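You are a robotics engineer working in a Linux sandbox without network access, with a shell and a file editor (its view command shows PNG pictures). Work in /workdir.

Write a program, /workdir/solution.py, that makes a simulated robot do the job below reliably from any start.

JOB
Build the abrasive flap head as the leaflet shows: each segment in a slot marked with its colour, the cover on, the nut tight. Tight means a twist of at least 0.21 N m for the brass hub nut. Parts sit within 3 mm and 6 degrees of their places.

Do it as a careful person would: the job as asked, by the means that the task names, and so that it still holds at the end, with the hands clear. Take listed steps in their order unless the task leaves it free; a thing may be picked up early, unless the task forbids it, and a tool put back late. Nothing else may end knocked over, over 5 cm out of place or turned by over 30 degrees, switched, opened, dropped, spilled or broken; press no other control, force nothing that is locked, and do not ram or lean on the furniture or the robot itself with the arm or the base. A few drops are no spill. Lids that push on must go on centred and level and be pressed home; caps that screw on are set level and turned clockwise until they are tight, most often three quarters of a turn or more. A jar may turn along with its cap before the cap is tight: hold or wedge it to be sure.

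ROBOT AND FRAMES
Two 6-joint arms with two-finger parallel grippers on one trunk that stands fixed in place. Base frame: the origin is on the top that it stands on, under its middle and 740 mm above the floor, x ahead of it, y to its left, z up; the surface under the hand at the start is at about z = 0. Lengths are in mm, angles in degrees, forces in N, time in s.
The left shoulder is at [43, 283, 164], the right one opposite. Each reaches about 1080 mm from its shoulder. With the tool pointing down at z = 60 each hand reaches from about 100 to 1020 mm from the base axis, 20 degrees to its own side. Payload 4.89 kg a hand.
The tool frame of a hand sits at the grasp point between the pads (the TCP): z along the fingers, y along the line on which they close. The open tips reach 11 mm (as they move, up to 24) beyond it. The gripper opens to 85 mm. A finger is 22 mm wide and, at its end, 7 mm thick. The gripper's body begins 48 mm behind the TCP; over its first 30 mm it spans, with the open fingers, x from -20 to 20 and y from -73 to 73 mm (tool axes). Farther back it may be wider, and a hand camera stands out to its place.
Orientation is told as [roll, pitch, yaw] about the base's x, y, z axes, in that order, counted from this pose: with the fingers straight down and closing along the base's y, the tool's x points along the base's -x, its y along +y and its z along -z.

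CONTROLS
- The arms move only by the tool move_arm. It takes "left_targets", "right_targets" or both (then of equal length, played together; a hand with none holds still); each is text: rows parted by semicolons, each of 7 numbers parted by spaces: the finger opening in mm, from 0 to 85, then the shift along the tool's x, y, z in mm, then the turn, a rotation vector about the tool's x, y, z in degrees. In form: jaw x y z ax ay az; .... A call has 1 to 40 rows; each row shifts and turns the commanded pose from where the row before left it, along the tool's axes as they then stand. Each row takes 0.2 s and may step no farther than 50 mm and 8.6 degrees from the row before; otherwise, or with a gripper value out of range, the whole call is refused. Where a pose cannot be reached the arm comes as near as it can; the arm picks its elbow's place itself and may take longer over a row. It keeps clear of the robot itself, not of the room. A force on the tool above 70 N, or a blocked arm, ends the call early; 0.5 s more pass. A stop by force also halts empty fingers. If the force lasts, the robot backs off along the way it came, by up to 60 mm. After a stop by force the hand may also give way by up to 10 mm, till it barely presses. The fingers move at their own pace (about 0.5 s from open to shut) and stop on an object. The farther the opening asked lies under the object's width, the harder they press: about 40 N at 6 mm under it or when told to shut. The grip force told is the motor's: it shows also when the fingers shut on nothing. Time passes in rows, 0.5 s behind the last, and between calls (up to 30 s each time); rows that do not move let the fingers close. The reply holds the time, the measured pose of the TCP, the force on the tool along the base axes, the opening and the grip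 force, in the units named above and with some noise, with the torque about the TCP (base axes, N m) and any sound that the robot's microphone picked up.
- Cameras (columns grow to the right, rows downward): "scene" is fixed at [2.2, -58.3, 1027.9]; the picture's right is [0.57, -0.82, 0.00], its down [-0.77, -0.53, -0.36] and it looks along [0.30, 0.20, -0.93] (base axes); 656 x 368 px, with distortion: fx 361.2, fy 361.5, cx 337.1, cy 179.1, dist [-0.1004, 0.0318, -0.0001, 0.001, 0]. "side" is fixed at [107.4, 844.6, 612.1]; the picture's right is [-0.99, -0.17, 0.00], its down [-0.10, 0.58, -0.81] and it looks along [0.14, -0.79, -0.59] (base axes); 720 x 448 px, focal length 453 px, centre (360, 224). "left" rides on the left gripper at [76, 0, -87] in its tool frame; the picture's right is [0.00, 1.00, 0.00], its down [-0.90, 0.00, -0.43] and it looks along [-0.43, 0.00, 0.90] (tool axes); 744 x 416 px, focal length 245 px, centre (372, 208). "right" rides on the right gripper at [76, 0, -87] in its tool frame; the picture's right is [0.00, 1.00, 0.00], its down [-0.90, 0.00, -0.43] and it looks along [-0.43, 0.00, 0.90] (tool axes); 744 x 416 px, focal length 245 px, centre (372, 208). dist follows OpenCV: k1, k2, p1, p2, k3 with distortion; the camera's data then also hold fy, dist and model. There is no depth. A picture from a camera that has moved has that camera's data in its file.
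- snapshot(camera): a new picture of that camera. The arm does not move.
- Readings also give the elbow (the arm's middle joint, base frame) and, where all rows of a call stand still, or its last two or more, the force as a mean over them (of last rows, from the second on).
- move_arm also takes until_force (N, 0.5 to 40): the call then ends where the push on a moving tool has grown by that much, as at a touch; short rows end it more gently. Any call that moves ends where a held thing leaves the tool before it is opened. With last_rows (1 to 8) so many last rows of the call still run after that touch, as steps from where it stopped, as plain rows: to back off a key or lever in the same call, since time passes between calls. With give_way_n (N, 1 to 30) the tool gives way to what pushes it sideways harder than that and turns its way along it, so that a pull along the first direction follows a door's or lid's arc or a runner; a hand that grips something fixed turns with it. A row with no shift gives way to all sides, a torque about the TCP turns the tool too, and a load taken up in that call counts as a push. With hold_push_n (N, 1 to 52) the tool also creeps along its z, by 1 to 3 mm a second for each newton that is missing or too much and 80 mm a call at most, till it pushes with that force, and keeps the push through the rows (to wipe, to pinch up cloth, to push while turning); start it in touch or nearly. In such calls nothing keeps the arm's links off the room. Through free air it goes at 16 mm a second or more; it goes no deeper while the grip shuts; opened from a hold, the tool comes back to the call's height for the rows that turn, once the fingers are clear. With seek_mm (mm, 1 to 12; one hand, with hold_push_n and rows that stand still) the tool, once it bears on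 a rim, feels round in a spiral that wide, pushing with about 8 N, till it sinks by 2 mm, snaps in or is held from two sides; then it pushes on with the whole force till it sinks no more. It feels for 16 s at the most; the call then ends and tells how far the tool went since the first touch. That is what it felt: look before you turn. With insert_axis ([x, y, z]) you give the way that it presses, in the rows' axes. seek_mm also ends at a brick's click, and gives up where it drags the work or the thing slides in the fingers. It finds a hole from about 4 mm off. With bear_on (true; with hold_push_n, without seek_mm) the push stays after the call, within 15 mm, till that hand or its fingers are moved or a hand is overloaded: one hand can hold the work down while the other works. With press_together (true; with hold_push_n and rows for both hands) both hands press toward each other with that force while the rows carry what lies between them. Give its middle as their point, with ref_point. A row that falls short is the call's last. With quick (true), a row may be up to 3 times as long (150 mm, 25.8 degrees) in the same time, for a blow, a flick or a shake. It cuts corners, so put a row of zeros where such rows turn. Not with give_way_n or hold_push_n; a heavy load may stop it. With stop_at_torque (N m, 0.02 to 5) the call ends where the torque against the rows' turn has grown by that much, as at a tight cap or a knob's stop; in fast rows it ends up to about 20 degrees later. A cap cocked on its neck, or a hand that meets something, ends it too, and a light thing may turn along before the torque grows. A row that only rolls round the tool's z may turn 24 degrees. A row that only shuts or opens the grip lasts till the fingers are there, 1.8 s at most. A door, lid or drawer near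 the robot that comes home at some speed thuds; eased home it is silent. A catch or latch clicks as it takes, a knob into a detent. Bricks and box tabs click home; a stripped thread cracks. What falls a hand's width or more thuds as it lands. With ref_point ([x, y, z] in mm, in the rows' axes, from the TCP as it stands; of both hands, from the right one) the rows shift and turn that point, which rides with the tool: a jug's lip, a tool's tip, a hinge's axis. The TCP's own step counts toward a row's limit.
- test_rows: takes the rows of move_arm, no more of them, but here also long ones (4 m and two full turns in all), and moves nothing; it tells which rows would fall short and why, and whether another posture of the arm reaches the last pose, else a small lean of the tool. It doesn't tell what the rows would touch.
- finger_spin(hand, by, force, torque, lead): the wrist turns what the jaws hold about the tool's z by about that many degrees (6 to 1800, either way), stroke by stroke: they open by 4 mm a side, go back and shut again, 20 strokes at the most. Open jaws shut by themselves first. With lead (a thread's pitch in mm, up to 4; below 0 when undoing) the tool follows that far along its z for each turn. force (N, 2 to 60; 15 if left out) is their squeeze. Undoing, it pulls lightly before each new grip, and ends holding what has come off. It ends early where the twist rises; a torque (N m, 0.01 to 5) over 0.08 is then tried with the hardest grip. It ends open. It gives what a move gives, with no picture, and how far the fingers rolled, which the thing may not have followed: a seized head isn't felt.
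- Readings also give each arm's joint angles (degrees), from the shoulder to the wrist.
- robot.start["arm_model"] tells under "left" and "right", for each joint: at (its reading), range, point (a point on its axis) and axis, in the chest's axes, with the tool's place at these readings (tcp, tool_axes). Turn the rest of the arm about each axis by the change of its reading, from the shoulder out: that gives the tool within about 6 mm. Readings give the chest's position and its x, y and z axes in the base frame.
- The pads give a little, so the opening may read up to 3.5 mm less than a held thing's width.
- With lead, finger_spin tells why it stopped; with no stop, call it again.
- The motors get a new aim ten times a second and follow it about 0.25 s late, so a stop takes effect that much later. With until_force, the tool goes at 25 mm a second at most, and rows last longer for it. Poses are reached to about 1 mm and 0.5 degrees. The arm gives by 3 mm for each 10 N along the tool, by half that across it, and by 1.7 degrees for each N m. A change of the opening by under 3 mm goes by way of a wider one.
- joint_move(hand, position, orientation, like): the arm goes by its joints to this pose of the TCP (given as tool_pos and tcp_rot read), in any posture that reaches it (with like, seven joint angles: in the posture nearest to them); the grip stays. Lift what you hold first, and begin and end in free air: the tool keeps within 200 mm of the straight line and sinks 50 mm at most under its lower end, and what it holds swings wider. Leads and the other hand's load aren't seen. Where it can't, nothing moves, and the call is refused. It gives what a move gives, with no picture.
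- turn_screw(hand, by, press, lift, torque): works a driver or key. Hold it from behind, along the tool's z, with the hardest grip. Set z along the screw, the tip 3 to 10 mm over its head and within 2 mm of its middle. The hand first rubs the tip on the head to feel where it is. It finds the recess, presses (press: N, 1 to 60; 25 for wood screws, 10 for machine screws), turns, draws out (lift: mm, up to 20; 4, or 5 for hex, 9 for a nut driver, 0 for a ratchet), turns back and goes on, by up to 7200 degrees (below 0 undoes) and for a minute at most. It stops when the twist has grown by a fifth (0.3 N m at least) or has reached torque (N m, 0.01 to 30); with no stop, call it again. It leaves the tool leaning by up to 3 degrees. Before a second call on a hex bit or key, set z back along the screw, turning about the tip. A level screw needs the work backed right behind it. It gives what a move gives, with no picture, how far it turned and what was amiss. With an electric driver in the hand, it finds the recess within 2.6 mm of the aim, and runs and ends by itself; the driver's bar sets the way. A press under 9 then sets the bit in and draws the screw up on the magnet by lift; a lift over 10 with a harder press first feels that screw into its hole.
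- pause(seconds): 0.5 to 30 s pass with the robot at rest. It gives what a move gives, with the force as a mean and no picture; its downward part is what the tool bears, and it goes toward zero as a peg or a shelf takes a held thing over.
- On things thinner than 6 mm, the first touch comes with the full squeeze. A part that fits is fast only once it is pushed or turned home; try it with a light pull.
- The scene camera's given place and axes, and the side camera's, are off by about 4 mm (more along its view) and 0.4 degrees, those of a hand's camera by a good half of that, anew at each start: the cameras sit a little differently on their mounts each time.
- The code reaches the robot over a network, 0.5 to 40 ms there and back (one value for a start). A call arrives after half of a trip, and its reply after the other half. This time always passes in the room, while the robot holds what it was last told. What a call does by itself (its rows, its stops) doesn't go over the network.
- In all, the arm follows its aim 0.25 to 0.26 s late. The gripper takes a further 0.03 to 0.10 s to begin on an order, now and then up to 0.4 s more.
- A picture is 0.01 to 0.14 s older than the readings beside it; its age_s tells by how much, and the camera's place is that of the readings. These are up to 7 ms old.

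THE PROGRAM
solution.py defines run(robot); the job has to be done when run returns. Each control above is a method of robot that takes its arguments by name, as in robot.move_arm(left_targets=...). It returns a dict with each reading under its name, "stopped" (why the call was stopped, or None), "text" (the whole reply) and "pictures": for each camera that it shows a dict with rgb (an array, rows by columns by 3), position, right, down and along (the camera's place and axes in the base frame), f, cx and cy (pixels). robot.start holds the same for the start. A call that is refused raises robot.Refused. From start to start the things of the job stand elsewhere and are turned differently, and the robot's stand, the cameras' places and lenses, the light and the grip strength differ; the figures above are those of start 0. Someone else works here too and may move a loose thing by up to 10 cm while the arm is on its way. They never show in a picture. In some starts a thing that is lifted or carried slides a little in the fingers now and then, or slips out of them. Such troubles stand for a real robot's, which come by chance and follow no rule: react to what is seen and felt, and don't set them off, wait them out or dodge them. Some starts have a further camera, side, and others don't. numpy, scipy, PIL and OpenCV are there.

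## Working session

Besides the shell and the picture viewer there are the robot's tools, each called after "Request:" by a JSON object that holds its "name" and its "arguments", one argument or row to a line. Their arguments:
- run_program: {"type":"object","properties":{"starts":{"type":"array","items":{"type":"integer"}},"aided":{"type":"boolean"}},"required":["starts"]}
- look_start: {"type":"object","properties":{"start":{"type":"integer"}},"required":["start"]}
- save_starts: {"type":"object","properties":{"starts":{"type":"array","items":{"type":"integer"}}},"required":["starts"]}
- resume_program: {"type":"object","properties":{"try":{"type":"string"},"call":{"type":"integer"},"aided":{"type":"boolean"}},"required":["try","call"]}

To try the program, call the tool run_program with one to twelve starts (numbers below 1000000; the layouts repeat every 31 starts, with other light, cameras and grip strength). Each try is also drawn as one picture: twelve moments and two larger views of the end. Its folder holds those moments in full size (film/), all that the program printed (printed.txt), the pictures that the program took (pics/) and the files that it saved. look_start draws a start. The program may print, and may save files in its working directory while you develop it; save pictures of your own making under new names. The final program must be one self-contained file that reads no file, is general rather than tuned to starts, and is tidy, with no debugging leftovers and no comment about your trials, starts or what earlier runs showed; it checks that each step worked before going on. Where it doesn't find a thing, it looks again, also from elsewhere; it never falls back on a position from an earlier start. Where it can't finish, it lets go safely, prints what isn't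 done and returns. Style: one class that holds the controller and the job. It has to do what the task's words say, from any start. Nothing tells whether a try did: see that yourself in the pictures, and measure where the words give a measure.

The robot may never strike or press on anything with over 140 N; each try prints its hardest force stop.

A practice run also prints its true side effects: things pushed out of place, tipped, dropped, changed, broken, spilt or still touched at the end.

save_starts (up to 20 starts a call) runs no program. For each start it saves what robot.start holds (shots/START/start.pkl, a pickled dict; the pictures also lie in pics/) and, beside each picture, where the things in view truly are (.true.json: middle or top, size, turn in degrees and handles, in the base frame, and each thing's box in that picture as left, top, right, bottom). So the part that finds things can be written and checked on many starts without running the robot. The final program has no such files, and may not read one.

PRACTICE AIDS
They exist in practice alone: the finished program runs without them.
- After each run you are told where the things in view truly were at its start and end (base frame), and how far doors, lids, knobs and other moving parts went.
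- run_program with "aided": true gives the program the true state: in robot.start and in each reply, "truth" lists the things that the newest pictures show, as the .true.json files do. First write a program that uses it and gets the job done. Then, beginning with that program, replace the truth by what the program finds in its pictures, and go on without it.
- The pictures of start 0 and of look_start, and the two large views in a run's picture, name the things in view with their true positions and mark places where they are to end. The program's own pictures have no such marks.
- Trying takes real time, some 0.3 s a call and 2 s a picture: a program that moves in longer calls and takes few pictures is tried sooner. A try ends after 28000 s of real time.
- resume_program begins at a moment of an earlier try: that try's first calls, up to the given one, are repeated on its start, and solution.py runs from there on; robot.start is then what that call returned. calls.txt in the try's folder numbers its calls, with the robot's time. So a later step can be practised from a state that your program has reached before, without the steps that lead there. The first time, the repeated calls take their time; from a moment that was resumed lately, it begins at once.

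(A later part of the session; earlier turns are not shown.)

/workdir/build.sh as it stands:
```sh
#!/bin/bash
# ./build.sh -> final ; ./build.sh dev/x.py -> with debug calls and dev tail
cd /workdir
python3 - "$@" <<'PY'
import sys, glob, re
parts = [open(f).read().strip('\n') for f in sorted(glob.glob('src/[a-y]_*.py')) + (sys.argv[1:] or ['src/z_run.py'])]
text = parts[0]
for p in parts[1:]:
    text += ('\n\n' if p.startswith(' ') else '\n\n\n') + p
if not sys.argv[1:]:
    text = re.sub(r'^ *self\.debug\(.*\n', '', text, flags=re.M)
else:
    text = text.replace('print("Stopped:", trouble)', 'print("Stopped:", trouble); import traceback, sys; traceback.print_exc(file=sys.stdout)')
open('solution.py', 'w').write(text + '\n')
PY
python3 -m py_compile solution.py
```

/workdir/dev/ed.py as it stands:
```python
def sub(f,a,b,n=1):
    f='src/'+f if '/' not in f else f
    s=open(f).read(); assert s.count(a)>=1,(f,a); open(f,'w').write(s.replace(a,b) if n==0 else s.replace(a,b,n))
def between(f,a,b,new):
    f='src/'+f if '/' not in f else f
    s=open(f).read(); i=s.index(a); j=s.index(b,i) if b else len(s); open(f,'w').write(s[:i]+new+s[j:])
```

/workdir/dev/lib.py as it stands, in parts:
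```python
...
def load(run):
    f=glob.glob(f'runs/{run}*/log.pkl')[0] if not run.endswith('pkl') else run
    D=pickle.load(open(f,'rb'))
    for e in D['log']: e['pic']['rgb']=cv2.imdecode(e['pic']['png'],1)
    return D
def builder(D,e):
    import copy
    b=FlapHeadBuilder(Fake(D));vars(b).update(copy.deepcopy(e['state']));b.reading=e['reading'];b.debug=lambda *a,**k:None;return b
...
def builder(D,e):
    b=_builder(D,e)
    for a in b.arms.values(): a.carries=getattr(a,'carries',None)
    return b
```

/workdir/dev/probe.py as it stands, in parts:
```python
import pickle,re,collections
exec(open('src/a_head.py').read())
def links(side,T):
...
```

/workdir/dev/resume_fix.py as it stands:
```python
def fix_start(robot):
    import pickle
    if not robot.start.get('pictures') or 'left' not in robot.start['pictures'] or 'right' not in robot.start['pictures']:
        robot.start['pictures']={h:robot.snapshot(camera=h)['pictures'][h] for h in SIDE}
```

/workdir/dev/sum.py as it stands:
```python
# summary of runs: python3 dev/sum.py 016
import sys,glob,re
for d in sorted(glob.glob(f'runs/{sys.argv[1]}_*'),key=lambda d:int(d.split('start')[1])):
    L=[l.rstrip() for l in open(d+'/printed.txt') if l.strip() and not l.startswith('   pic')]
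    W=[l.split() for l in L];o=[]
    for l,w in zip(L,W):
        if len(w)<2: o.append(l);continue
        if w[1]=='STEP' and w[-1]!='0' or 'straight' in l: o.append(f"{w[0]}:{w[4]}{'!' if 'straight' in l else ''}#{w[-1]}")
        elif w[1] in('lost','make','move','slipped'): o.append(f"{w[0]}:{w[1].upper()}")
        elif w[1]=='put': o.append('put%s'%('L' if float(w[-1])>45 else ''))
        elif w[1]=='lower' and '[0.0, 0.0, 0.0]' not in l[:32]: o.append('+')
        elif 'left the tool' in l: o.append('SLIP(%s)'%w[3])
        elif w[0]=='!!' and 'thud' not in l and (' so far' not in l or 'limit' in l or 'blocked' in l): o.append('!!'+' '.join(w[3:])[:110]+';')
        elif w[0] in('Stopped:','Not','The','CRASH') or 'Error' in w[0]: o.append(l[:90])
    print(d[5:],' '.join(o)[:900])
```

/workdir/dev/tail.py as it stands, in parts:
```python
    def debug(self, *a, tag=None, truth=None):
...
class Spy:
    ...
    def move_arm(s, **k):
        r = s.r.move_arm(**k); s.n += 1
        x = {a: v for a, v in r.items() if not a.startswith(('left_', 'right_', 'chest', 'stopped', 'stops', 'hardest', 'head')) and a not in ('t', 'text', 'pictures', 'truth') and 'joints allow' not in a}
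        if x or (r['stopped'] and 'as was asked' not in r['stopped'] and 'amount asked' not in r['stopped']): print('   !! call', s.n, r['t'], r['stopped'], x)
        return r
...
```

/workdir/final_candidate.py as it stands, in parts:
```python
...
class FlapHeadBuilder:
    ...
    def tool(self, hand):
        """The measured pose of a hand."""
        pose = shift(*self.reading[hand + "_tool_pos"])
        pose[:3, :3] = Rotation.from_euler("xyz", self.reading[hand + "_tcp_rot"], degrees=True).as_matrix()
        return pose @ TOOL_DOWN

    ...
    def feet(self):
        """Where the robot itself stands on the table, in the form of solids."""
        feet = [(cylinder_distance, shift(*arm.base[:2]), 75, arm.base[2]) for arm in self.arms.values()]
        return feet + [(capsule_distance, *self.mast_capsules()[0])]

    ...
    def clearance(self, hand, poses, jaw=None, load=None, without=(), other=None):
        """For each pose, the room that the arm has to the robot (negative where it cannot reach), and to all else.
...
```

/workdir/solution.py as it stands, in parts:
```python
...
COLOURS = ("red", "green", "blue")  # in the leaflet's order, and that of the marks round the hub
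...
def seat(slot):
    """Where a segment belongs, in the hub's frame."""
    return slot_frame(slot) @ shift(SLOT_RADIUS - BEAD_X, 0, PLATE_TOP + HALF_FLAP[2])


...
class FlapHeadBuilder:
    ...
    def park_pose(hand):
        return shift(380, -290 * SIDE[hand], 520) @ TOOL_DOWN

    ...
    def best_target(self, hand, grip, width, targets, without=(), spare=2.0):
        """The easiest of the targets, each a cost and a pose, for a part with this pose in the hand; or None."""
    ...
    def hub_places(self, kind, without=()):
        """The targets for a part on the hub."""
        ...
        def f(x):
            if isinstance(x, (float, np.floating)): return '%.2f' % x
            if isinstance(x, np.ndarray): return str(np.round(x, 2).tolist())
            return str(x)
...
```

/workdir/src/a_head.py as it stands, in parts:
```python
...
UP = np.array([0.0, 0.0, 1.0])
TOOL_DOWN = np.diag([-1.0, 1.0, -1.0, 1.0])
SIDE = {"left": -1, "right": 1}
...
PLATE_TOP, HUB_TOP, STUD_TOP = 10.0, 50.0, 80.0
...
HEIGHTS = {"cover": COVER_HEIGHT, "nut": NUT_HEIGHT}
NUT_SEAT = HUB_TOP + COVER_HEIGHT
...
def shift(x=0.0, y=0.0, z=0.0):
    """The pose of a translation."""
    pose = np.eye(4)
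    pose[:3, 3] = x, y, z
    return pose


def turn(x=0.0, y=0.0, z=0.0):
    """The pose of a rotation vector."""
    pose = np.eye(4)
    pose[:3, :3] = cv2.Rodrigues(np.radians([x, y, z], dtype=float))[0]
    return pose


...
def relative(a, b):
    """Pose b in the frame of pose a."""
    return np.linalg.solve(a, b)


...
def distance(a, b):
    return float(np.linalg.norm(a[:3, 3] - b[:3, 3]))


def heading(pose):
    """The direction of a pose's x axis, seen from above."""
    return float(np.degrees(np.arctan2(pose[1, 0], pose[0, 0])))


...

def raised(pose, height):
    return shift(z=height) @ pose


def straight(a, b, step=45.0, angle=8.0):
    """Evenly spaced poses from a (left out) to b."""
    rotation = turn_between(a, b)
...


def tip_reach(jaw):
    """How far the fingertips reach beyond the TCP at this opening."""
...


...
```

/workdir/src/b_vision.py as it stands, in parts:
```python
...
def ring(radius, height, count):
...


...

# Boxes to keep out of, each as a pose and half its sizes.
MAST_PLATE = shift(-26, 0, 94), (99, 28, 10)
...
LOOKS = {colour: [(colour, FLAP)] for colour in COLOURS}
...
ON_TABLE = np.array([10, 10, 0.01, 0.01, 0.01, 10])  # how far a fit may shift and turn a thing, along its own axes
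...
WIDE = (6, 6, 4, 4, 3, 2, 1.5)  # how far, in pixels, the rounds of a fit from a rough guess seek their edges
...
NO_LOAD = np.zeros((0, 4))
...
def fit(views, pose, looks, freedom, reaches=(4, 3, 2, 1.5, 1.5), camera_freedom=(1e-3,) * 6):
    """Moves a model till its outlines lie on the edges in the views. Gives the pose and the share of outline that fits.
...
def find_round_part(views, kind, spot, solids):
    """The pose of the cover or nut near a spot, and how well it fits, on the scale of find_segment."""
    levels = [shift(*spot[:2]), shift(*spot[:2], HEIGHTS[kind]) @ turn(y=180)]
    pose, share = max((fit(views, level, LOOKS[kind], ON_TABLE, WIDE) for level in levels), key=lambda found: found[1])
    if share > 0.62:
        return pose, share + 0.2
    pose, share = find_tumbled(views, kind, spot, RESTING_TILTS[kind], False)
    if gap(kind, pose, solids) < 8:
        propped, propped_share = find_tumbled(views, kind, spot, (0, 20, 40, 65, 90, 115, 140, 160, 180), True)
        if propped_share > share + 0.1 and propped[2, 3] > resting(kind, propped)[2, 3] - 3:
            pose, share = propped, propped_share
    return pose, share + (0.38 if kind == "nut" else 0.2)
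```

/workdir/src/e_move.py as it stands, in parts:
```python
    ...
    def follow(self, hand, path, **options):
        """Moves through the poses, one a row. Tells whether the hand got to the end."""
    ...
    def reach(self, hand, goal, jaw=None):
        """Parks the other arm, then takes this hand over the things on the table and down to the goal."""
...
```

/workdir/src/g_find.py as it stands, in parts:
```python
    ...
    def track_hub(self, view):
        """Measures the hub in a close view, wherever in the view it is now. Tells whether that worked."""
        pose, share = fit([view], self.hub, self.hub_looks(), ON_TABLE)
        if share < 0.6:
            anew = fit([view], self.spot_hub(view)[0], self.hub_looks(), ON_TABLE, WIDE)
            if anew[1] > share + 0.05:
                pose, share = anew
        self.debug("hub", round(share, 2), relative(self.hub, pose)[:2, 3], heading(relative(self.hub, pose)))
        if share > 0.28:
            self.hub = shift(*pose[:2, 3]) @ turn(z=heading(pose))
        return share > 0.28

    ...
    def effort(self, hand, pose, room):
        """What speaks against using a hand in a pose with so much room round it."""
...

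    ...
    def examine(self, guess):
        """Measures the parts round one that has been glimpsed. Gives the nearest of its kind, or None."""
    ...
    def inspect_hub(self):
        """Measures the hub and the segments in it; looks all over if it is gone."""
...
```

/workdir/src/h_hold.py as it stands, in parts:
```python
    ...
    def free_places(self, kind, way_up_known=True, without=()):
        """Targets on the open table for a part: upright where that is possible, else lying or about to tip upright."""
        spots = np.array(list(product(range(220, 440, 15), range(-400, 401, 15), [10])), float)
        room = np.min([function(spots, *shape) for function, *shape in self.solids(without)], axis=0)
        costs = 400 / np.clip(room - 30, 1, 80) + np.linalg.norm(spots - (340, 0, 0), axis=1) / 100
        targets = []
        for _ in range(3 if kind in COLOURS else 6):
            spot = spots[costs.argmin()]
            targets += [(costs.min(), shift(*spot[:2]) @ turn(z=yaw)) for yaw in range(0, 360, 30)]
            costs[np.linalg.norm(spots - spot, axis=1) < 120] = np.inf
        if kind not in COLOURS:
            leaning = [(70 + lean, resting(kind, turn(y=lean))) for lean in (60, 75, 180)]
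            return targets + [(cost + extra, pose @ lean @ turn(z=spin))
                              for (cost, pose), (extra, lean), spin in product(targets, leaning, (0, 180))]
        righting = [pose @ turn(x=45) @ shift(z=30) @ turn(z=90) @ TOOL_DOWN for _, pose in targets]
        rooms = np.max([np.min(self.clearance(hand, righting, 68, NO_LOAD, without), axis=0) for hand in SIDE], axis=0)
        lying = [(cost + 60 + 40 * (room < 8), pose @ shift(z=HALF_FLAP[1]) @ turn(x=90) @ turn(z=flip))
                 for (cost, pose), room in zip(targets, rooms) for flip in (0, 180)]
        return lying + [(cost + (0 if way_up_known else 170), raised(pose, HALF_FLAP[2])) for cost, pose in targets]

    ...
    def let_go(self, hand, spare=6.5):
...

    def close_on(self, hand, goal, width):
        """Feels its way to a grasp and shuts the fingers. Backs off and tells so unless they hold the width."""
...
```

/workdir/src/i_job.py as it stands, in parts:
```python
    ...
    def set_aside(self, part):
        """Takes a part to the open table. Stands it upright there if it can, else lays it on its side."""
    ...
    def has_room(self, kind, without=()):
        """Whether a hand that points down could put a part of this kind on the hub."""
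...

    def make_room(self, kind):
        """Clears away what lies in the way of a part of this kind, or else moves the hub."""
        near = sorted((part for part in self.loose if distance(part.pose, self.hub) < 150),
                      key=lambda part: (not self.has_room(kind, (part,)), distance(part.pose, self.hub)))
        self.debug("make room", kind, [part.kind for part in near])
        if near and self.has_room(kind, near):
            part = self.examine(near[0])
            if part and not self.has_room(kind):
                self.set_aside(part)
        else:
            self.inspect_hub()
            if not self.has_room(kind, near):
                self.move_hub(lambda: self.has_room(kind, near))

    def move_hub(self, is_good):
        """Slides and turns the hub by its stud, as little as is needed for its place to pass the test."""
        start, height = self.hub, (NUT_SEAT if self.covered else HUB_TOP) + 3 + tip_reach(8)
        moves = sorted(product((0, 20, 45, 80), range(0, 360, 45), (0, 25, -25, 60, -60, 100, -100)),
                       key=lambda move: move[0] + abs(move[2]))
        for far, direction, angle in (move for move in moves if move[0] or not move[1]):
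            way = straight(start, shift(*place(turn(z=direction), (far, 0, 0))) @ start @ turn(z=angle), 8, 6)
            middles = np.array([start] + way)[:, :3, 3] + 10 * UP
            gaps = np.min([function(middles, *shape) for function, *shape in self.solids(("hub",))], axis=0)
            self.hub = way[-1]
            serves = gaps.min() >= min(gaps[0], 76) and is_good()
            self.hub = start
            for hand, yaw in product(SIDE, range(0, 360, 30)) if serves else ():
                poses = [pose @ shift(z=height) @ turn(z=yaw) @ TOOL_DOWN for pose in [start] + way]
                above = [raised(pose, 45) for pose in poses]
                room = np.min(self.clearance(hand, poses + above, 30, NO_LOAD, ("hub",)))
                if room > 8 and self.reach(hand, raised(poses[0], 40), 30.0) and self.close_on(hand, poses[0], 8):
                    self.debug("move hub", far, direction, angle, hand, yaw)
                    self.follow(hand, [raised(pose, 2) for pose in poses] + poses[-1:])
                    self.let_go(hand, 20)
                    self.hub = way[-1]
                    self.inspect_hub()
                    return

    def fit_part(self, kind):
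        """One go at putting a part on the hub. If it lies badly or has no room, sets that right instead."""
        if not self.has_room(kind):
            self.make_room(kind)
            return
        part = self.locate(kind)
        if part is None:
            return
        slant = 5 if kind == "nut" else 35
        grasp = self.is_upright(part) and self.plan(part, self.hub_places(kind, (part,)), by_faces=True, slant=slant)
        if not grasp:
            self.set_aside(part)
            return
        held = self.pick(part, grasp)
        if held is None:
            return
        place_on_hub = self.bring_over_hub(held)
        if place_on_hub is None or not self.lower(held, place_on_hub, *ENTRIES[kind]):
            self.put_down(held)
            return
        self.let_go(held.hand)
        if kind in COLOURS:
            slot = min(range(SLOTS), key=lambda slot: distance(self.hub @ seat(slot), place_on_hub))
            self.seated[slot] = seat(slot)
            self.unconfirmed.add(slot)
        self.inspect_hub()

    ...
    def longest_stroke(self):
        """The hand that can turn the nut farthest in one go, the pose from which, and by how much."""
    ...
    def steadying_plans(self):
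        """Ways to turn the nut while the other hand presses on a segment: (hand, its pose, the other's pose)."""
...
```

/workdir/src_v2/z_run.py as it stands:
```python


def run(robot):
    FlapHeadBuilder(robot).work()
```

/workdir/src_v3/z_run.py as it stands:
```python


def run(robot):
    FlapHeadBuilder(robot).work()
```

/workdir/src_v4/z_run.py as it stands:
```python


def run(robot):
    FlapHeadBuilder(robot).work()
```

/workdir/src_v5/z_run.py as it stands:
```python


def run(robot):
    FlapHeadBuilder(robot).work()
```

View /workdir/runs/042_start173/film.png

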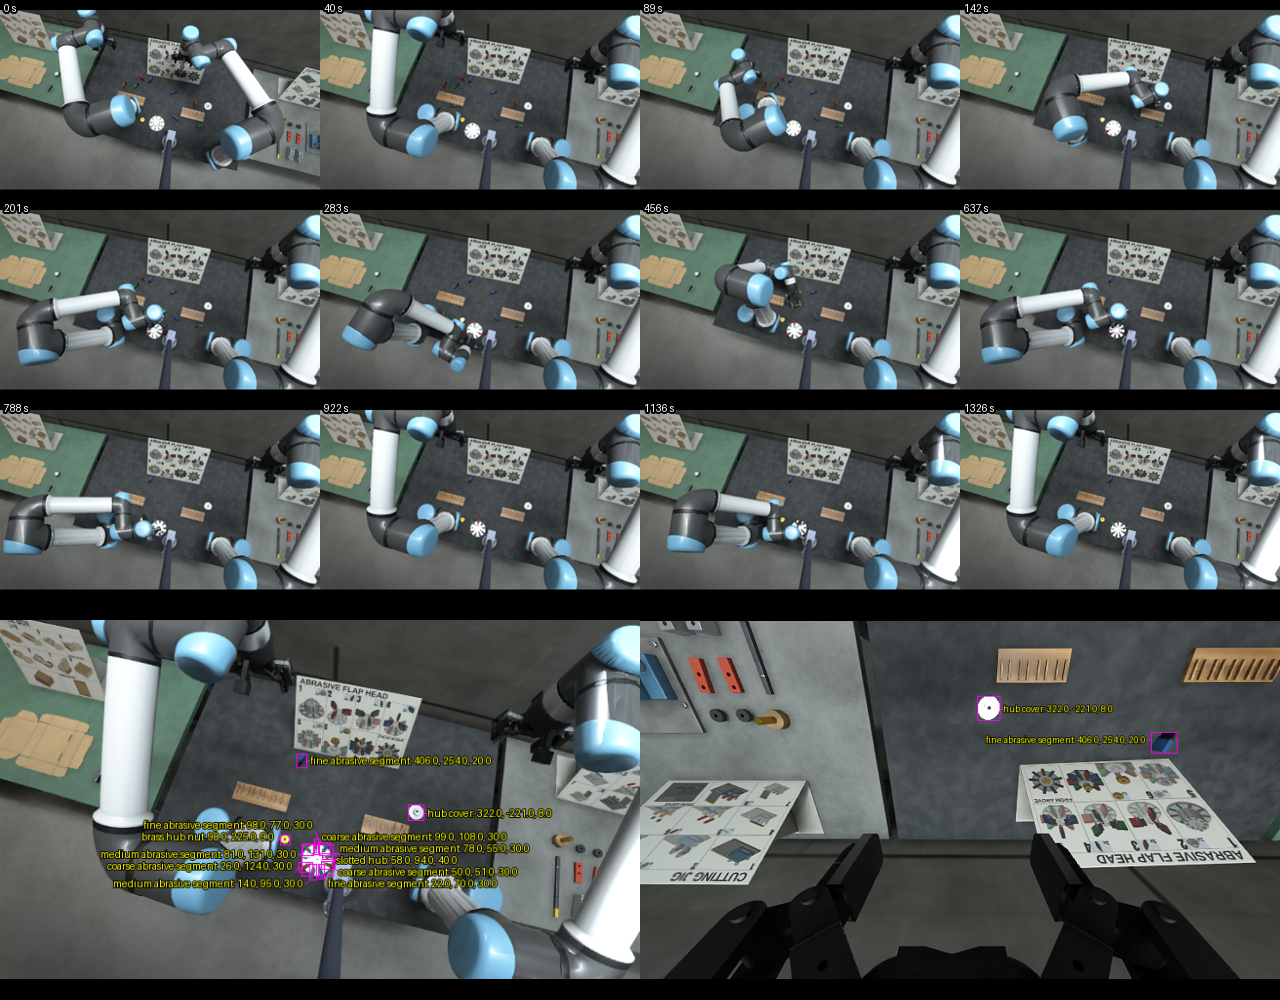

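```bash
cd /workdir && cp -r src src_v6 && python3 - <<'EOF'
exec(open('dev/ed.py').read())
between('i_job.py','    def make_room(self','    def fit_part(self','''    def make_room(self, kind):
        """Clears away what lies in the way of a part of this kind. Moves the hub where that would not be enough."""
        self.inspect_hub()
        near = sorted((part for part in self.loose if distance(part.pose, self.hub) < 150),
                      key=lambda part: (not self.has_room(kind, (part,)), distance(part.pose, self.hub)))
        self.debug("make room", kind, [part.kind for part in near])
        if not self.has_room(kind, near) and self.move_hub(lambda: self.has_room(kind, near)):
            return
        if near and not self.has_room(kind):
            part = self.examine(near[0])
            if part and not self.has_room(kind):
                self.set_aside(part)

    def hub_ways(self):
        """The free ways along which the hub could be slid, each as poses. Short ones toward the open table first."""
        def cost(goal):
            remote = max(0, distance(goal, OPEN_TABLE) - 190)
            return distance(self.hub, goal) / 2 + abs(heading(relative(self.hub, goal))) + remote

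        spots = np.vstack([ring(0, 0, 1)] + [ring(far, 0, 12) for far in (20, 45, 80)])
        goals = [shift(*spot) @ self.hub @ turn(z=angle) for spot in spots for angle in (0, 25, -25, 60, -60, 100, -100)]
        solids, ways = self.solids(("hub",)) + self.feet(), []
        for goal in sorted(goals[1:], key=cost):
            way = [self.hub] + straight(self.hub, goal, 8, 6)
            gaps = [function(np.array(way)[:, :3, 3] + PLATE_TOP * UP, *shape) for function, *shape in solids]
            if all(along.min() > min(along[0], 76) - 0.5 for along in gaps):
                ways.append(way)
        return ways

    def move_hub(self, is_good):
        """Slides and turns the hub by its stud to a place that passes the test. Tells whether there was a way to."""
        height = (NUT_SEAT if self.covered else HUB_TOP) + 3 + tip_reach(8)
        for way in self.hub_ways():
            self.hub = way[-1]
            serves = is_good()
            self.hub, options = way[0], []
            for hand, yaw in product(SIDE, range(0, 360, 30)) if serves else ():
                poses = [pose @ shift(z=height) @ turn(z=yaw) @ TOOL_DOWN for pose in way]
                above = [raised(pose, 45) for pose in poses]
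                room = np.min(self.clearance(hand, poses + above, 30, NO_LOAD, ("hub",)))
                if room > 8:
                    options.append((self.effort(hand, poses[0], room), hand, poses))
            if options:
                _, hand, poses = min(options, key=lambda option: option[0])
                self.tried.append(poses[0])
                self.debug("move hub", way[0][:2, 3], way[-1][:2, 3], heading(relative(way[0], way[-1])), hand)
                if self.reach(hand, raised(poses[0], 40), 30.0) and self.close_on(hand, poses[0], 8):
                    self.follow(hand, [raised(pose, 2) for pose in poses] + poses[-1:], until_force=12)
                    self.let_go(hand, 20)
                    self.hub = level(self.tool(hand) @ relative(poses[0], way[0]))
                self.inspect_hub()
                return True
        return False

''')
sub('a_head.py','''def raised(pose''','''def level(pose):
    """The upright pose on the table that has the same place and heading."""
    return shift(*pose[:2, 3]) @ turn(z=heading(pose))


def raised(pose''')
sub('g_find.py','self.hub = shift(*pose[:2, 3]) @ turn(z=heading(pose))','self.hub = level(pose)')
sub('b_vision.py','''    levels = [shift(*spot[:2]), shift(*spot[:2], HEIGHTS[kind]) @ turn(y=180)]
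    pose, share = max((fit(views, level, LOOKS[kind], ON_TABLE, WIDE) for level in levels), key=lambda found: found[1])''',
'''    flats = [shift(*spot[:2]), shift(*spot[:2], HEIGHTS[kind]) @ turn(y=180)]
    pose, share = max((fit(views, flat, LOOKS[kind], ON_TABLE, WIDE) for flat in flats), key=lambda found: found[1])''')
sub('b_vision.py','''# Boxes to keep out of''','''OPEN_TABLE = shift(340)  # the middle of the area in which both hands move freely

# Boxes to keep out of''')
sub('h_hold.py','spots - (340, 0, 0)','spots - OPEN_TABLE[:3, 3]')
EOF
./build.sh && python3 dev/lint.py; cat dev/lib.py | head -60; cat dev/resume_fix.py; grep -n "STEP put a red" -B3 runs/042_start173/printed.txt | head -5
```

```text
no doc cylinder_distance
unused __init__
no doc __init__
long [1564]
import pickle,glob,cv2,numpy as np,sys,os,time
sys.path.insert(0,'/workdir')
np.set_printoptions(precision=2,suppress=True,linewidth=200)
def logs(pat='runs/*/log.pkl',first=9):
    return [f for f in sorted(glob.glob(pat)) if int(f.split('/')[1][:3])>=first]
def grid(ims,cols,out,labels=None):
    ims=[np.ascontiguousarray(i if i.ndim==3 else np.dstack([i]*3)).astype('u1') for i in ims]
    if labels:
        for i,l in zip(ims,labels): cv2.putText(i,str(l),(3,13),0,0.45,(255,255,0),1)
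    H=max(i.shape[0] for i in ims);W=max(i.shape[1] for i in ims)
    ims=[cv2.copyMakeBorder(i,0,H-i.shape[0],0,W-i.shape[1],0) for i in ims]
    while len(ims)%cols: ims.append(ims[0]*0)
    cv2.imwrite(out,np.vstack([np.hstack(ims[k:k+cols]) for k in range(0,len(ims),cols)])[...,::-1])
def crop(rgb,c,hw,hh,s):
    M=np.array([[s,0,(hw-c[0])*s],[0,s,(hh-c[1])*s]],float)
    return cv2.warpAffine(rgb,M,(int(2*hw*s),int(2*hh*s)),flags=cv2.INTER_CUBIC)
def pproj(pic,P):
    q=(np.array(P,float)-pic['position'])@np.array([pic['right'],pic['down'],pic['along']]).T
    return q[...,:2]/q[...,2:]*pic['f']+[pic['cx']-.5,pic['cy']-.5]
def seg_pose(t):
    T=shift(*t['centre'])@turn(z=t['yaw'])@turn(x=t['tilt'] if t['tilt']>60 else 0)
    if t['tilt']==0 and t['centre'][2]==20: T[2,3]=19.5
    return T@shift(9)
KIND={'coarse':'red','medium':'green','fine':'blue'}
def kind_of(t):
    n=t['name']
    if 'abrasive segment' in n: return KIND[n.split()[0]]
    return {'slotted hub':'hub','hub cover':'cover','brass hub nut':'nut','ribbed block':'block','flap head leaflet':'leaflet'}.get(n)
def all_truth(D):
    T={}
    for e in [D['start']]+D['log']:
        for t in e['truth']:
            if kind_of(t): T[(t['name'],round(t['centre'][0]/1),round(t['centre'][1]/1))]=t
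    return list(T.values())
class Fake:
    def __init__(s,D): s.start=D['start'];s.e=None
    def snapshot(s,camera): return {'pictures':{camera:s.e['pic']}}
def getview(b,e):
    b.robot.e=e;b.reading=e['reading'];v=b.look(e['hand']);v.rgb=e['pic']['rgb'];v.e=e;return v
def wrap(a,p=360): return (a+p/2)%p-p/2
def overlay(v):
    im=v.rgb.copy();im[v.hidden>0]=im[v.hidden>0]*.6+np.array([70,0,70]);return im
def load(run):
    f=glob.glob(f'runs/{run}*/log.pkl')[0] if not run.endswith('pkl') else run
    D=pickle.load(open(f,'rb'))
    for e in D['log']: e['pic']['rgb']=cv2.imdecode(e['pic']['png'],1)
    return D
def builder(D,e):
    import copy
    b=FlapHeadBuilder(Fake(D));vars(b).update(copy.deepcopy(e['state']));b.reading=e['reading'];b.debug=lambda *a,**k:None;return b
_builder=builder
def builder(D,e):
    b=_builder(D,e)
    for a in b.arms.values(): a.carries=getattr(a,'carries',None)
    return b

def fix_start(robot):
    import pickle
    if not robot.start.get('pictures') or 'left' not in robot.start['pictures'] or 'right' not in robot.start['pictures']:
        robot.start['pictures']={h:robot.snapshot(camera=h)['pictures'][h] for h in SIDE}
14-   pic 11 call 29 right prepare calibrate
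15-   pic 12 call 31 right prepare calibrate
16-54 calibrate right 4 0.78 True
17:54 STEP put a red segment in 0
--
```

```bash
cd /workdir && python3 - <<'EOF'
exec(open('dev/ed.py').read())
sub('i_job.py','''        goals = [shift(*spot) @ self.hub @ turn(z=angle) for spot in spots for angle in (0, 25, -25, 60, -60, 100, -100)]''','''        goals = [shift(*spot) @ self.hub @ turn(z=angle)
                 for spot in spots for angle in (0, 25, -25, 60, -60, 100, -100)]''')
EOF
./build.sh && cat > dev/t_hub.py <<'EOF'
import sys; sys.path.insert(0,'/workdir')
from solution import *
exec(open('dev/lib.py').read())
import copy
rng=np.random.default_rng(int(sys.argv[2]))
D=pickle.load(open(f'runs/{sys.argv[1]}/log.pkl','rb'))
e=next(e for e in D['log'] if all(a.calibrated for a in e['state']['arms'].values()))
for n in range(int(sys.argv[3])):
    b=builder(D,e); h0=b.hub if len(sys.argv)<5 else shift(*map(float,sys.argv[4:6]))
    while True:
        b.hub=shift(*h0[:2,3])@turn(z=rng.uniform(0,360))@shift(rng.uniform(40,100))@turn(z=rng.uniform(0,360))
        if min(f(b.hub[:3,3]+10*UP,*s) for f,*s in b.solids(('hub',))+b.feet())>57: break
    for h in SIDE: b.arms[h].aim=b.park_pose(h)
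    story=[str(b.hub[:2,3].round())]; t=time.time()
    b.inspect_hub=lambda:None; b.reach=lambda *a:True; b.close_on=lambda *a:True; b.let_go=lambda *a:None
    def follow(hand,path,**k): b.tool=lambda h:path[-1]; story.append('M%s'%path[-1][:2,3].round())
    b.follow=follow; b.examine=lambda p:p
    def aside(p): b.loose=[q for q in b.loose if q is not p]; story.append('A'+p.kind)
    b.set_aside=aside
    for kind in [c for c in COLOURS for _ in range(3)]+['cover','nut']:
        for go in range(6):
            if b.has_room(kind): break
            b.make_room(kind)
        else: story.append('STUCK '+kind); break
        own=[p for p in b.loose if p.kind==kind]
        if own: b.loose=[q for q in b.loose if q is not own[0]]
        if kind in COLOURS:
            grip=np.linalg.inv(shift(z=tip_reach(12)-8)@TOOL_DOWN)
            tg=min((x for x in (b.best_target(h,grip,12,b.hub_places(kind)) for h in SIDE) if x),key=lambda x:x[0])[1]
            s=min(range(9),key=lambda s:distance(b.hub@seat(s),tg)); b.seated[s]=seat(s)
        elif kind=='cover': b.covered=True
        else: b.nut_height=66.; story.append('stroke %d plans %d'%(b.longest_stroke()[2],len(b.steadying_plans())))
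    print(*story,'%.0fs'%(time.time()-t),flush=True)
EOF
(timeout 500 python3 dev/t_hub.py 042_start173 1 14 100 118 > /tmp/a.txt &  timeout 500 python3 dev/t_hub.py 040_start97 2 8 > /tmp/b.txt; timeout 200 python3 dev/t_hub.py 040_start113 2 6 >> /tmp/b.txt; wait); cat /tmp/a.txt /tmp/b.txt | tr -s ' ' | tr -d '.'
```

```text
[156 99] M[156 99] stroke 296 plans 42 1s
[184 133] M[201 123] M[219 133] stroke 296 plans 36 1s
[ 54 132] M[ 93 109] M[173 109] M[193 109] stroke 296 plans 37 2s
[181 98] Ablue stroke 296 plans 38 1s
[ 53 113] M[133 113] M[178 113] M[198 113] stroke 296 plans 35 2s
[170 136] M[187 126] M[226 103] stroke 296 plans 34 2s
[173 148] M[195 109] stroke 296 plans 35 1s
[ 29 114] M[109 114] M[189 114] M[209 114] stroke 296 plans 32 2s
[112 68] Ablue M[151 45] stroke 296 plans 42 1s
[148 107] M[168 107] M[168 107] stroke 296 plans 38 1s
[179 130] M[197 120] M[217 120] stroke 296 plans 34 1s
[121 80] M[160 102] stroke 296 plans 44 1s
[156 120] M[173 110] M[193 110] stroke 296 plans 40 1s
[161 166] M[200 144] M[218 134] M[228 116] stroke 296 plans 31 2s
[125 -33] M[164 -56] stroke 296 plans 42 1s
[193 -49] stroke 296 plans 44 1s
[145 -51] M[163 -61] stroke 296 plans 46 1s
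[ 54 -99] M[123 -59] M[168 -59] stroke 296 plans 44 1s
[163 -66] stroke 296 plans 46 1s
[153 -46] M[170 -56] stroke 296 plans 41 1s
[160 -64] stroke 296 plans 41 1s
[183 -52] stroke 296 plans 44 1s
[113 6] M[158 6] stroke 296 plans 42 1s
[181 -10] Agreen stroke 296 plans 41 1s
[134 -12] M[151 -2] M[169 8] stroke 296 plans 41 1s
[ 77 -114] M[ 94 -104] M[112 -94] M[151 -71] stroke 296 plans 46 2s
[ 52 -125] M[ 91 -102] M[131 -33] M[171 36] stroke 296 plans 44 2s
[101 -95] M[111 -78] M[111 -78] M[111 -98] M[101 -81] M[171 -41] stroke 296 plans 40 2s
```

```bash
cd /workdir; cat dev/resume_fix.py > dev/resume.py; cat >> dev/resume.py <<'EOF'
_run = run
def run(robot):
    fix_start(robot); _run(robot)
EOF
./build.sh dev/tail.py dev/resume.py; sed -n 28,32p runs/042_start173/calls.txt | cut -c1-100
```

```text
28 52.8 s move_arm
29 52.8 s snapshot
30 54.3 s move_arm
31 54.4 s snapshot
32 59.7 s move_arm
```

Request:
{"name": "resume_program", "arguments": {
  "try": "042_start173",
  "call": 30
}}

```text
start 173: the program ran to its end; ended at 998 s after 578 calls; force stops 0; side effects: none; picture: runs/043_start173/film.png
truly, at the start (base frame, mm): slotted hub middle [100.0, 118.0, 40.0], turned 106.0 degrees; coarse abrasive segment middle [406.0, 323.0, 20.0], turned 51.0 degrees; medium abrasive segment middle [176.0, 316.0, 20.0], turned -76.0 degrees; fine abrasive segment middle [406.0, 254.0, 20.0], turned -15.0 degrees; coarse abrasive segment middle [312.0, -122.0, 20.0], turned -5.0 degrees; medium abrasive segment middle [332.0, 348.0, 20.0], turned 150.0 degrees; fine abrasive segment middle [169.0, -8.0, 20.0], turned 58.0 degrees; coarse abrasive segment middle [321.0, 437.0, 20.0], turned 173.0 degrees; medium abrasive segment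 middle [156.0, -182.0, 20.0], turned -64.0 degrees; fine abrasive segment middle [355.0, 56.0, 20.0], turned 123.0 degrees; hub cover middle [322.0, -221.0, 8.0], turned -107.0 degrees; brass hub nut middle [98.0, 225.0, 9.0], turned -15.0 degrees; flap head leaflet middle [560.0, 93.0, 133.0], turned -87.0 degrees; ribbed block middle [230.0, -120.0, 10.0], turned -90.0 degrees; ribbed block middle [230.0, 360.0, 10.0], turned -90.0 degrees
truly, at the end (base frame, mm): slotted hub middle [171.0, 108.0, 40.0], turned 88.0 degrees; coarse abrasive segment middle [147.0, 71.0, 30.0], turned -123.0 degrees; medium abrasive segment middle [130.0, 125.0, 30.0], turned 158.0 degrees; fine abrasive segment middle [180.0, 150.0, 30.0], turned 77.0 degrees; coarse abrasive segment middle [214.0, 106.0, 30.0], turned -2.0 degrees; medium abrasive segment middle [205.0, 135.0, 30.0], turned 37.0 degrees; fine abrasive segment middle [129.0, 95.0, 30.0], turned -162.0 degrees; coarse abrasive segment middle [150.0, 147.0, 30.0], turned 118.0 degrees; medium abrasive segment middle [177.0, 64.0, 30.0], turned -83.0 degrees; fine abrasive segment middle [203.0, 78.0, 30.0], turned -42.0 degrees; hub cover middle [171.0, 108.0, 58.0], turned 175.0 degrees; brass hub nut middle [171.0, 108.0, 75.0], turned -9.0 degrees
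```

```bash
cd /workdir && grep -E "move hub|Not done|Stopped|!!|cannot be seen" runs/043_*/printed.txt | cut -c1-190; python3 dev/sum.py 043 | cut -c1-400
```

```text
120 move hub [39.99, 134.03] [109.27, 94.03] 0.00 left
378 move hub [72.49, 117.16] [152.49, 117.16] -0.00 left
554 move hub [152.7, 117.56] [170.02, 107.56] -0.00 left
   !! call 439 746.3 stopped in row 18 (left hand): the held thing left the tool; the commanded pose is now the measured one {'heard': 'thud'}
043_start173 120:MAKE 120:MOVE 139:red#1 378:MAKE 378:MOVE 401:green#1 554:MAKE 554:MOVE 573:blue#1 + put 711:nut#1 SLIP(746.3) 764:nut#2 The flap head is built. The nut took a twist of 0.36 N m.
```

```bash
cd /workdir && awk '$1+0>=118 && $1+0<=140' runs/043_start173/printed.txt | grep -v " slot " | cut -c1-160 | head; awk '$1+0>=376 && $1+0<=402' runs/043_start173/printed.txt | grep -v " slot " | cut -c1-160 | head -8; awk '$2+0>=124 && $2+0<=134' runs/043_start173/calls.txt | cut -c1-100
```

```text
120 hub 0.80 [0.15, -0.06] -0.02
120 hub 0.80 [-0.15, 0.26] 0.02
120 make room red ['nut']
120 move hub [39.99, 134.03] [109.27, 94.03] 0.00 left
130 closed 7.70 25.60 [-0.6, -0.7, -0.5] [0.45, 0.19, -1.13]
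139 hub 0.82 [0.34, -0.4] -0.77
139 hub 0.81 [0.1, -0.22] -0.02
139 STEP put a red segment in 1
378 hub 0.83 [-0.33, 0.06] 0.03
378 hub 0.81 [0.31, -0.27] -0.02
378 make room green ['nut']
378 move hub [72.49, 117.16] [152.49, 117.16] -0.00 left
389 closed 7.50 25.80 [-0.3, 1.0, 1.0] [0.53, 0.71, 0.46]
401 hub 0.83 [0.32, 0.68] -0.52
401 hub 0.82 [-0.28, -0.35] 0.12
401 STEP put a green segment in 1
68 125.6 s move_arm
69 126.3 s move_arm
70 127.0 s move_arm
71 129.4 s move_arm
72 130.5 s move_arm
73 133.1 s move_arm
```

```bash
cd /workdir && cat > dev/exp9.py <<'EOF'
def run(robot):
    r = robot.start; h = 'left'
    def show(r): print(r['t'], r[h + '_tool_pos'], r[h + '_tcp_rot'], r[h + '_ft_force'], r[h + '_wrist_torque'], r[h + '_grip_width'], (r['stopped'] or '')[:70])
    show(r)
    R = Rotation.from_euler('xyz', [0, 0, round(r[h + '_tcp_rot'][2])], degrees=True).as_matrix() @ TOOL_DOWN[:3, :3]
    def mv(ds, **k): r = robot.move_arm(left_targets='; '.join('0 %.2f %.2f %.2f 0 0 0' % tuple(R.T @ d) for d in ds), **k); show(r)
    mv([(0, 0, 2)])
    for k in range(5): mv([(6.93, -4, 0)] * 2, until_force=6)
    mv([(0, 0, 2)]); mv([(0, 0, 2)])
    mv([(-6.93, 4, 0)] * 8, until_force=6)
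EOF
./build.sh dev/exp9.py
```

```text
(no output)
```

Request:
{"name": "resume_program", "arguments": {
  "try": "043_start173",
  "call": 72
}}

```text
start 173: the program ran to its end; ended at 142 s after 9 calls; force stops 0; side effects: flap hub is still touched; picture: runs/044_start173/film.png
truly, at the start (base frame, mm): slotted hub middle [100.0, 118.0, 40.0], turned 106.0 degrees; coarse abrasive segment middle [406.0, 323.0, 20.0], turned 51.0 degrees; medium abrasive segment middle [176.0, 316.0, 20.0], turned -76.0 degrees; fine abrasive segment middle [406.0, 254.0, 20.0], turned -15.0 degrees; coarse abrasive segment middle [312.0, -122.0, 20.0], turned -5.0 degrees; medium abrasive segment middle [332.0, 348.0, 20.0], turned 150.0 degrees; fine abrasive segment middle [169.0, -8.0, 20.0], turned 58.0 degrees; coarse abrasive segment middle [321.0, 437.0, 20.0], turned 173.0 degrees; medium abrasive segment middle [156.0, -182.0, 20.0], turned -64.0 degrees; fine abrasive segment middle [355.0, 56.0, 20.0], turned 123.0 degrees; hub cover middle [322.0, -221.0, 8.0], turned -107.0 degrees; brass hub nut middle [98.0, 225.0, 9.0], turned -15.0 degrees; flap head leaflet middle [560.0, 93.0, 133.0], turned -87.0 degrees; ribbed block middle [230.0, -120.0, 10.0], turned -90.0 degrees; ribbed block middle [230.0, 360.0, 10.0], turned -90.0 degrees
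truly, at the end (base frame, mm): slotted hub middle [28.0, 141.0, 46.0], turned 105.0 degrees; coarse abrasive segment middle [406.0, 323.0, 20.0], turned 51.0 degrees; medium abrasive segment middle [176.0, 316.0, 20.0], turned -76.0 degrees; fine abrasive segment middle [406.0, 254.0, 20.0], turned -15.0 degrees; coarse abrasive segment middle [312.0, -122.0, 20.0], turned -5.0 degrees; medium abrasive segment middle [332.0, 348.0, 20.0], turned 150.0 degrees; fine abrasive segment middle [169.0, -8.0, 20.0], turned 58.0 degrees; coarse abrasive segment middle [321.0, 437.0, 20.0], turned 173.0 degrees; medium abrasive segment middle [156.0, -182.0, 20.0], turned -64.0 degrees; fine abrasive segment middle [355.0, 56.0, 20.0], turned 123.0 degrees; hub cover middle [322.0, -221.0, 8.0], turned -107.0 degrees; brass hub nut middle [98.0, 225.0, 9.0], turned -15.0 degrees; ribbed block middle [230.0, 360.0, 10.0], turned -90.0 degrees; ribbed block middle [230.0, -120.0, 10.0], turned -90.0 degrees
130.5 [39.5, 134.2, 78.3] [-0.1, 0.2, 15.8] [0.5, -0.8, 0.5] [-0.04, -0.02, 0.01] 7.8 
131.2 [39.4, 134.5, 78.3] [0.0, 0.2, 15.8] [-1.3, 1.1, -3.0] [0.0, -0.02, 0.01] 7.8 
132.4 [53.5, 126.5, 78.6] [0.0, 0.3, 15.8] [-0.4, 0.3, -0.3] [-0.05, 0.01, -0.04] 7.8 
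133.5 [58.0, 123.8, 78.3] [0.0, 0.1, 15.8] [1.0, 0.2, 1.2] [-0.01, -0.08, 0.06] 7.8 stopped in row 2 (left hand): the force on the tool changed by as much
134.9 [68.2, 118.5, 78.4] [-0.1, 0.2, 15.8] [2.1, -1.7, -0.1] [-0.07, -0.03, -0.01] 7.8 stopped in row 2 (left hand): the force on the tool changed by as much
136.1 [80.9, 110.3, 78.2] [0.1, 0.3, 15.8] [-1.0, 0.5, -0.1] [0.01, 0.05, -0.03] 7.8 
137.0 [83.3, 108.7, 77.8] [-0.1, 0.1, 15.8] [1.4, -0.8, -0.1] [0.05, -0.03, -0.01] 7.8 stopped in row 2 (left hand): the force on the tool changed by as much
137.8 [82.3, 109.0, 78.5] [0.1, 0.3, 15.8] [-1.2, -0.1, -2.8] [0.01, -0.01, -0.07] 7.8 
138.5 [82.5, 109.1, 81.4] [0.0, 0.2, 15.8] [-0.1, 0.1, -3.7] [-0.01, 0.0, 0.0] 7.8 
141.6 [28.0, 141.3, 83.5] [0.0, 0.2, 15.8] [-0.5, 0.4, -3.9] [0.03, 0.01, 0.0] 7.8
```

```bash
cd /workdir && cat build.sh && wc -l src/* && grep -n "def move_hub" -A75 src/i_job.py
```

```text
#!/bin/bash
# ./build.sh -> final ; ./build.sh dev/x.py -> with debug calls and dev tail
cd /workdir
python3 - "$@" <<'PY'
import sys, glob, re
parts = [open(f).read().strip('\n') for f in sorted(glob.glob('src/[a-y]_*.py')) + (sys.argv[1:] or ['src/z_run.py'])]
text = parts[0]
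for p in parts[1:]:
    text += ('\n\n' if p.startswith(' ') else '\n\n\n') + p
if not sys.argv[1:]:
    text = re.sub(r'^ *self\.debug\(.*\n', '', text, flags=re.M)
else:
    text = text.replace('print("Stopped:", trouble)', 'print("Stopped:", trouble); import traceback, sys; traceback.print_exc(file=sys.stdout)')
open('solution.py', 'w').write(text + '\n')
PY
python3 -m py_compile solution.py
   129 src/a_head.py
   437 src/b_vision.py
    36 src/c_init.py
   198 src/d_kin.py
    93 src/e_move.py
   134 src/f_see.py
   231 src/g_find.py
   246 src/h_hold.py
   372 src/i_job.py
     4 src/z_run.py
  1880 total
87:    def move_hub(self, is_good):
88-        """Slides and turns the hub by its stud to a place that passes the test. Tells whether there was a way to."""
89-        height = (NUT_SEAT if self.covered else HUB_TOP) + 3 + tip_reach(8)
90-        for way in self.hub_ways():
91-            self.hub = way[-1]
92-            serves = is_good()
93-            self.hub, options = way[0], []
94-            for hand, yaw in product(SIDE, range(0, 360, 30)) if serves else ():
95-                poses = [pose @ shift(z=height) @ turn(z=yaw) @ TOOL_DOWN for pose in way]
96-                above = [raised(pose, 45) for pose in poses]
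97-                room = np.min(self.clearance(hand, poses + above, 30, NO_LOAD, ("hub",)))
98-                if room > 8:
99-                    options.append((self.effort(hand, poses[0], room), hand, poses))
100-            if options:
101-                _, hand, poses = min(options, key=lambda option: option[0])
102-                self.tried.append(poses[0])
103-                self.debug("move hub", way[0][:2, 3], way[-1][:2, 3], heading(relative(way[0], way[-1])), hand)
104-                if self.reach(hand, raised(poses[0], 40), 30.0) and self.close_on(hand, poses[0], 8):
105-                    self.follow(hand, [raised(pose, 2) for pose in poses] + poses[-1:], until_force=12)
106-                    self.let_go(hand, 20)
107-                    self.hub = level(self.tool(hand) @ relative(poses[0], way[0]))
108-                self.inspect_hub()
109-                return True
110-        return False
111-
112-    def fit_part(self, kind):
113-        """One go at putting a part on the hub. If it lies badly or has no room, sets that right instead."""
114-        if not self.has_room(kind):
115-            self.make_room(kind)
116-            return
117-        part = self.locate(kind)
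118-        if part is None:
119-            return
120-        slant = 5 if kind == "nut" else 35
121-        grasp = self.is_upright(part) and self.plan(part, self.hub_places(kind, (part,)), by_faces=True, slant=slant)
122-        if not grasp:
123-            self.set_aside(part)
124-            return
125-        held = self.pick(part, grasp)
126-        if held is None:
127-            return
128-        place_on_hub = self.bring_over_hub(held)
129-        if place_on_hub is None or not self.lower(held, place_on_hub, *ENTRIES[kind]):
130-            self.put_down(held)
131-            return
132-        self.let_go(held.hand)
133-        if kind in COLOURS:
134-            slot = min(range(SLOTS), key=lambda slot: distance(self.hub @ seat(slot), place_on_hub))
135-            self.seated[slot] = seat(slot)
136-            self.unconfirmed.add(slot)
137-        self.inspect_hub()
138-
139-    def crooked_slots(self):
140-        return [slot for slot, pose in self.seated.items()
141-                if distance(seat(slot), pose) > 2.6 or abs(heading(relative(seat(slot), pose))) > 4]
142-
143-    def press_home(self, slot):
144-        """Takes hold of a segment that sits askew or high in its slot, sets it straight and pushes it down."""
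145-        self.straightenings[slot] += 1
146-        self.inspect_hub()
147-        if slot not in self.crooked_slots():
148-            return
149-        part, home = Record(kind=colour_of(slot), pose=self.hub @ self.seated.pop(slot)), self.hub @ seat(slot)
150-        grasp = self.plan(part, [(0, home)], by_faces=True, slant=20)
151-        self.seated[slot] = relative(self.hub, part.pose)
152-        if grasp is None:
153-            guess = min(self.loose, key=lambda other: distance(other.pose, home), default=None)
154-            other = guess and distance(guess.pose, home) < 100 and self.examine(guess)
155-            if other:
156-                self.set_aside(other)
157-        elif (self.reach(grasp.hand, grasp.pose @ shift(z=-45), 24.0)
158-              and self.close_on(grasp.hand, grasp.pose, grasp.width)):
159-            goal = home @ relative(part.pose, grasp.pose)
160-            self.glide(grasp.hand, raised(goal, max(0, (part.pose - home)[2, 3])), 2)
161-            self.touches(grasp.hand, raised(goal, -5), 10, 2)
162-            self.let_go(grasp.hand)
```

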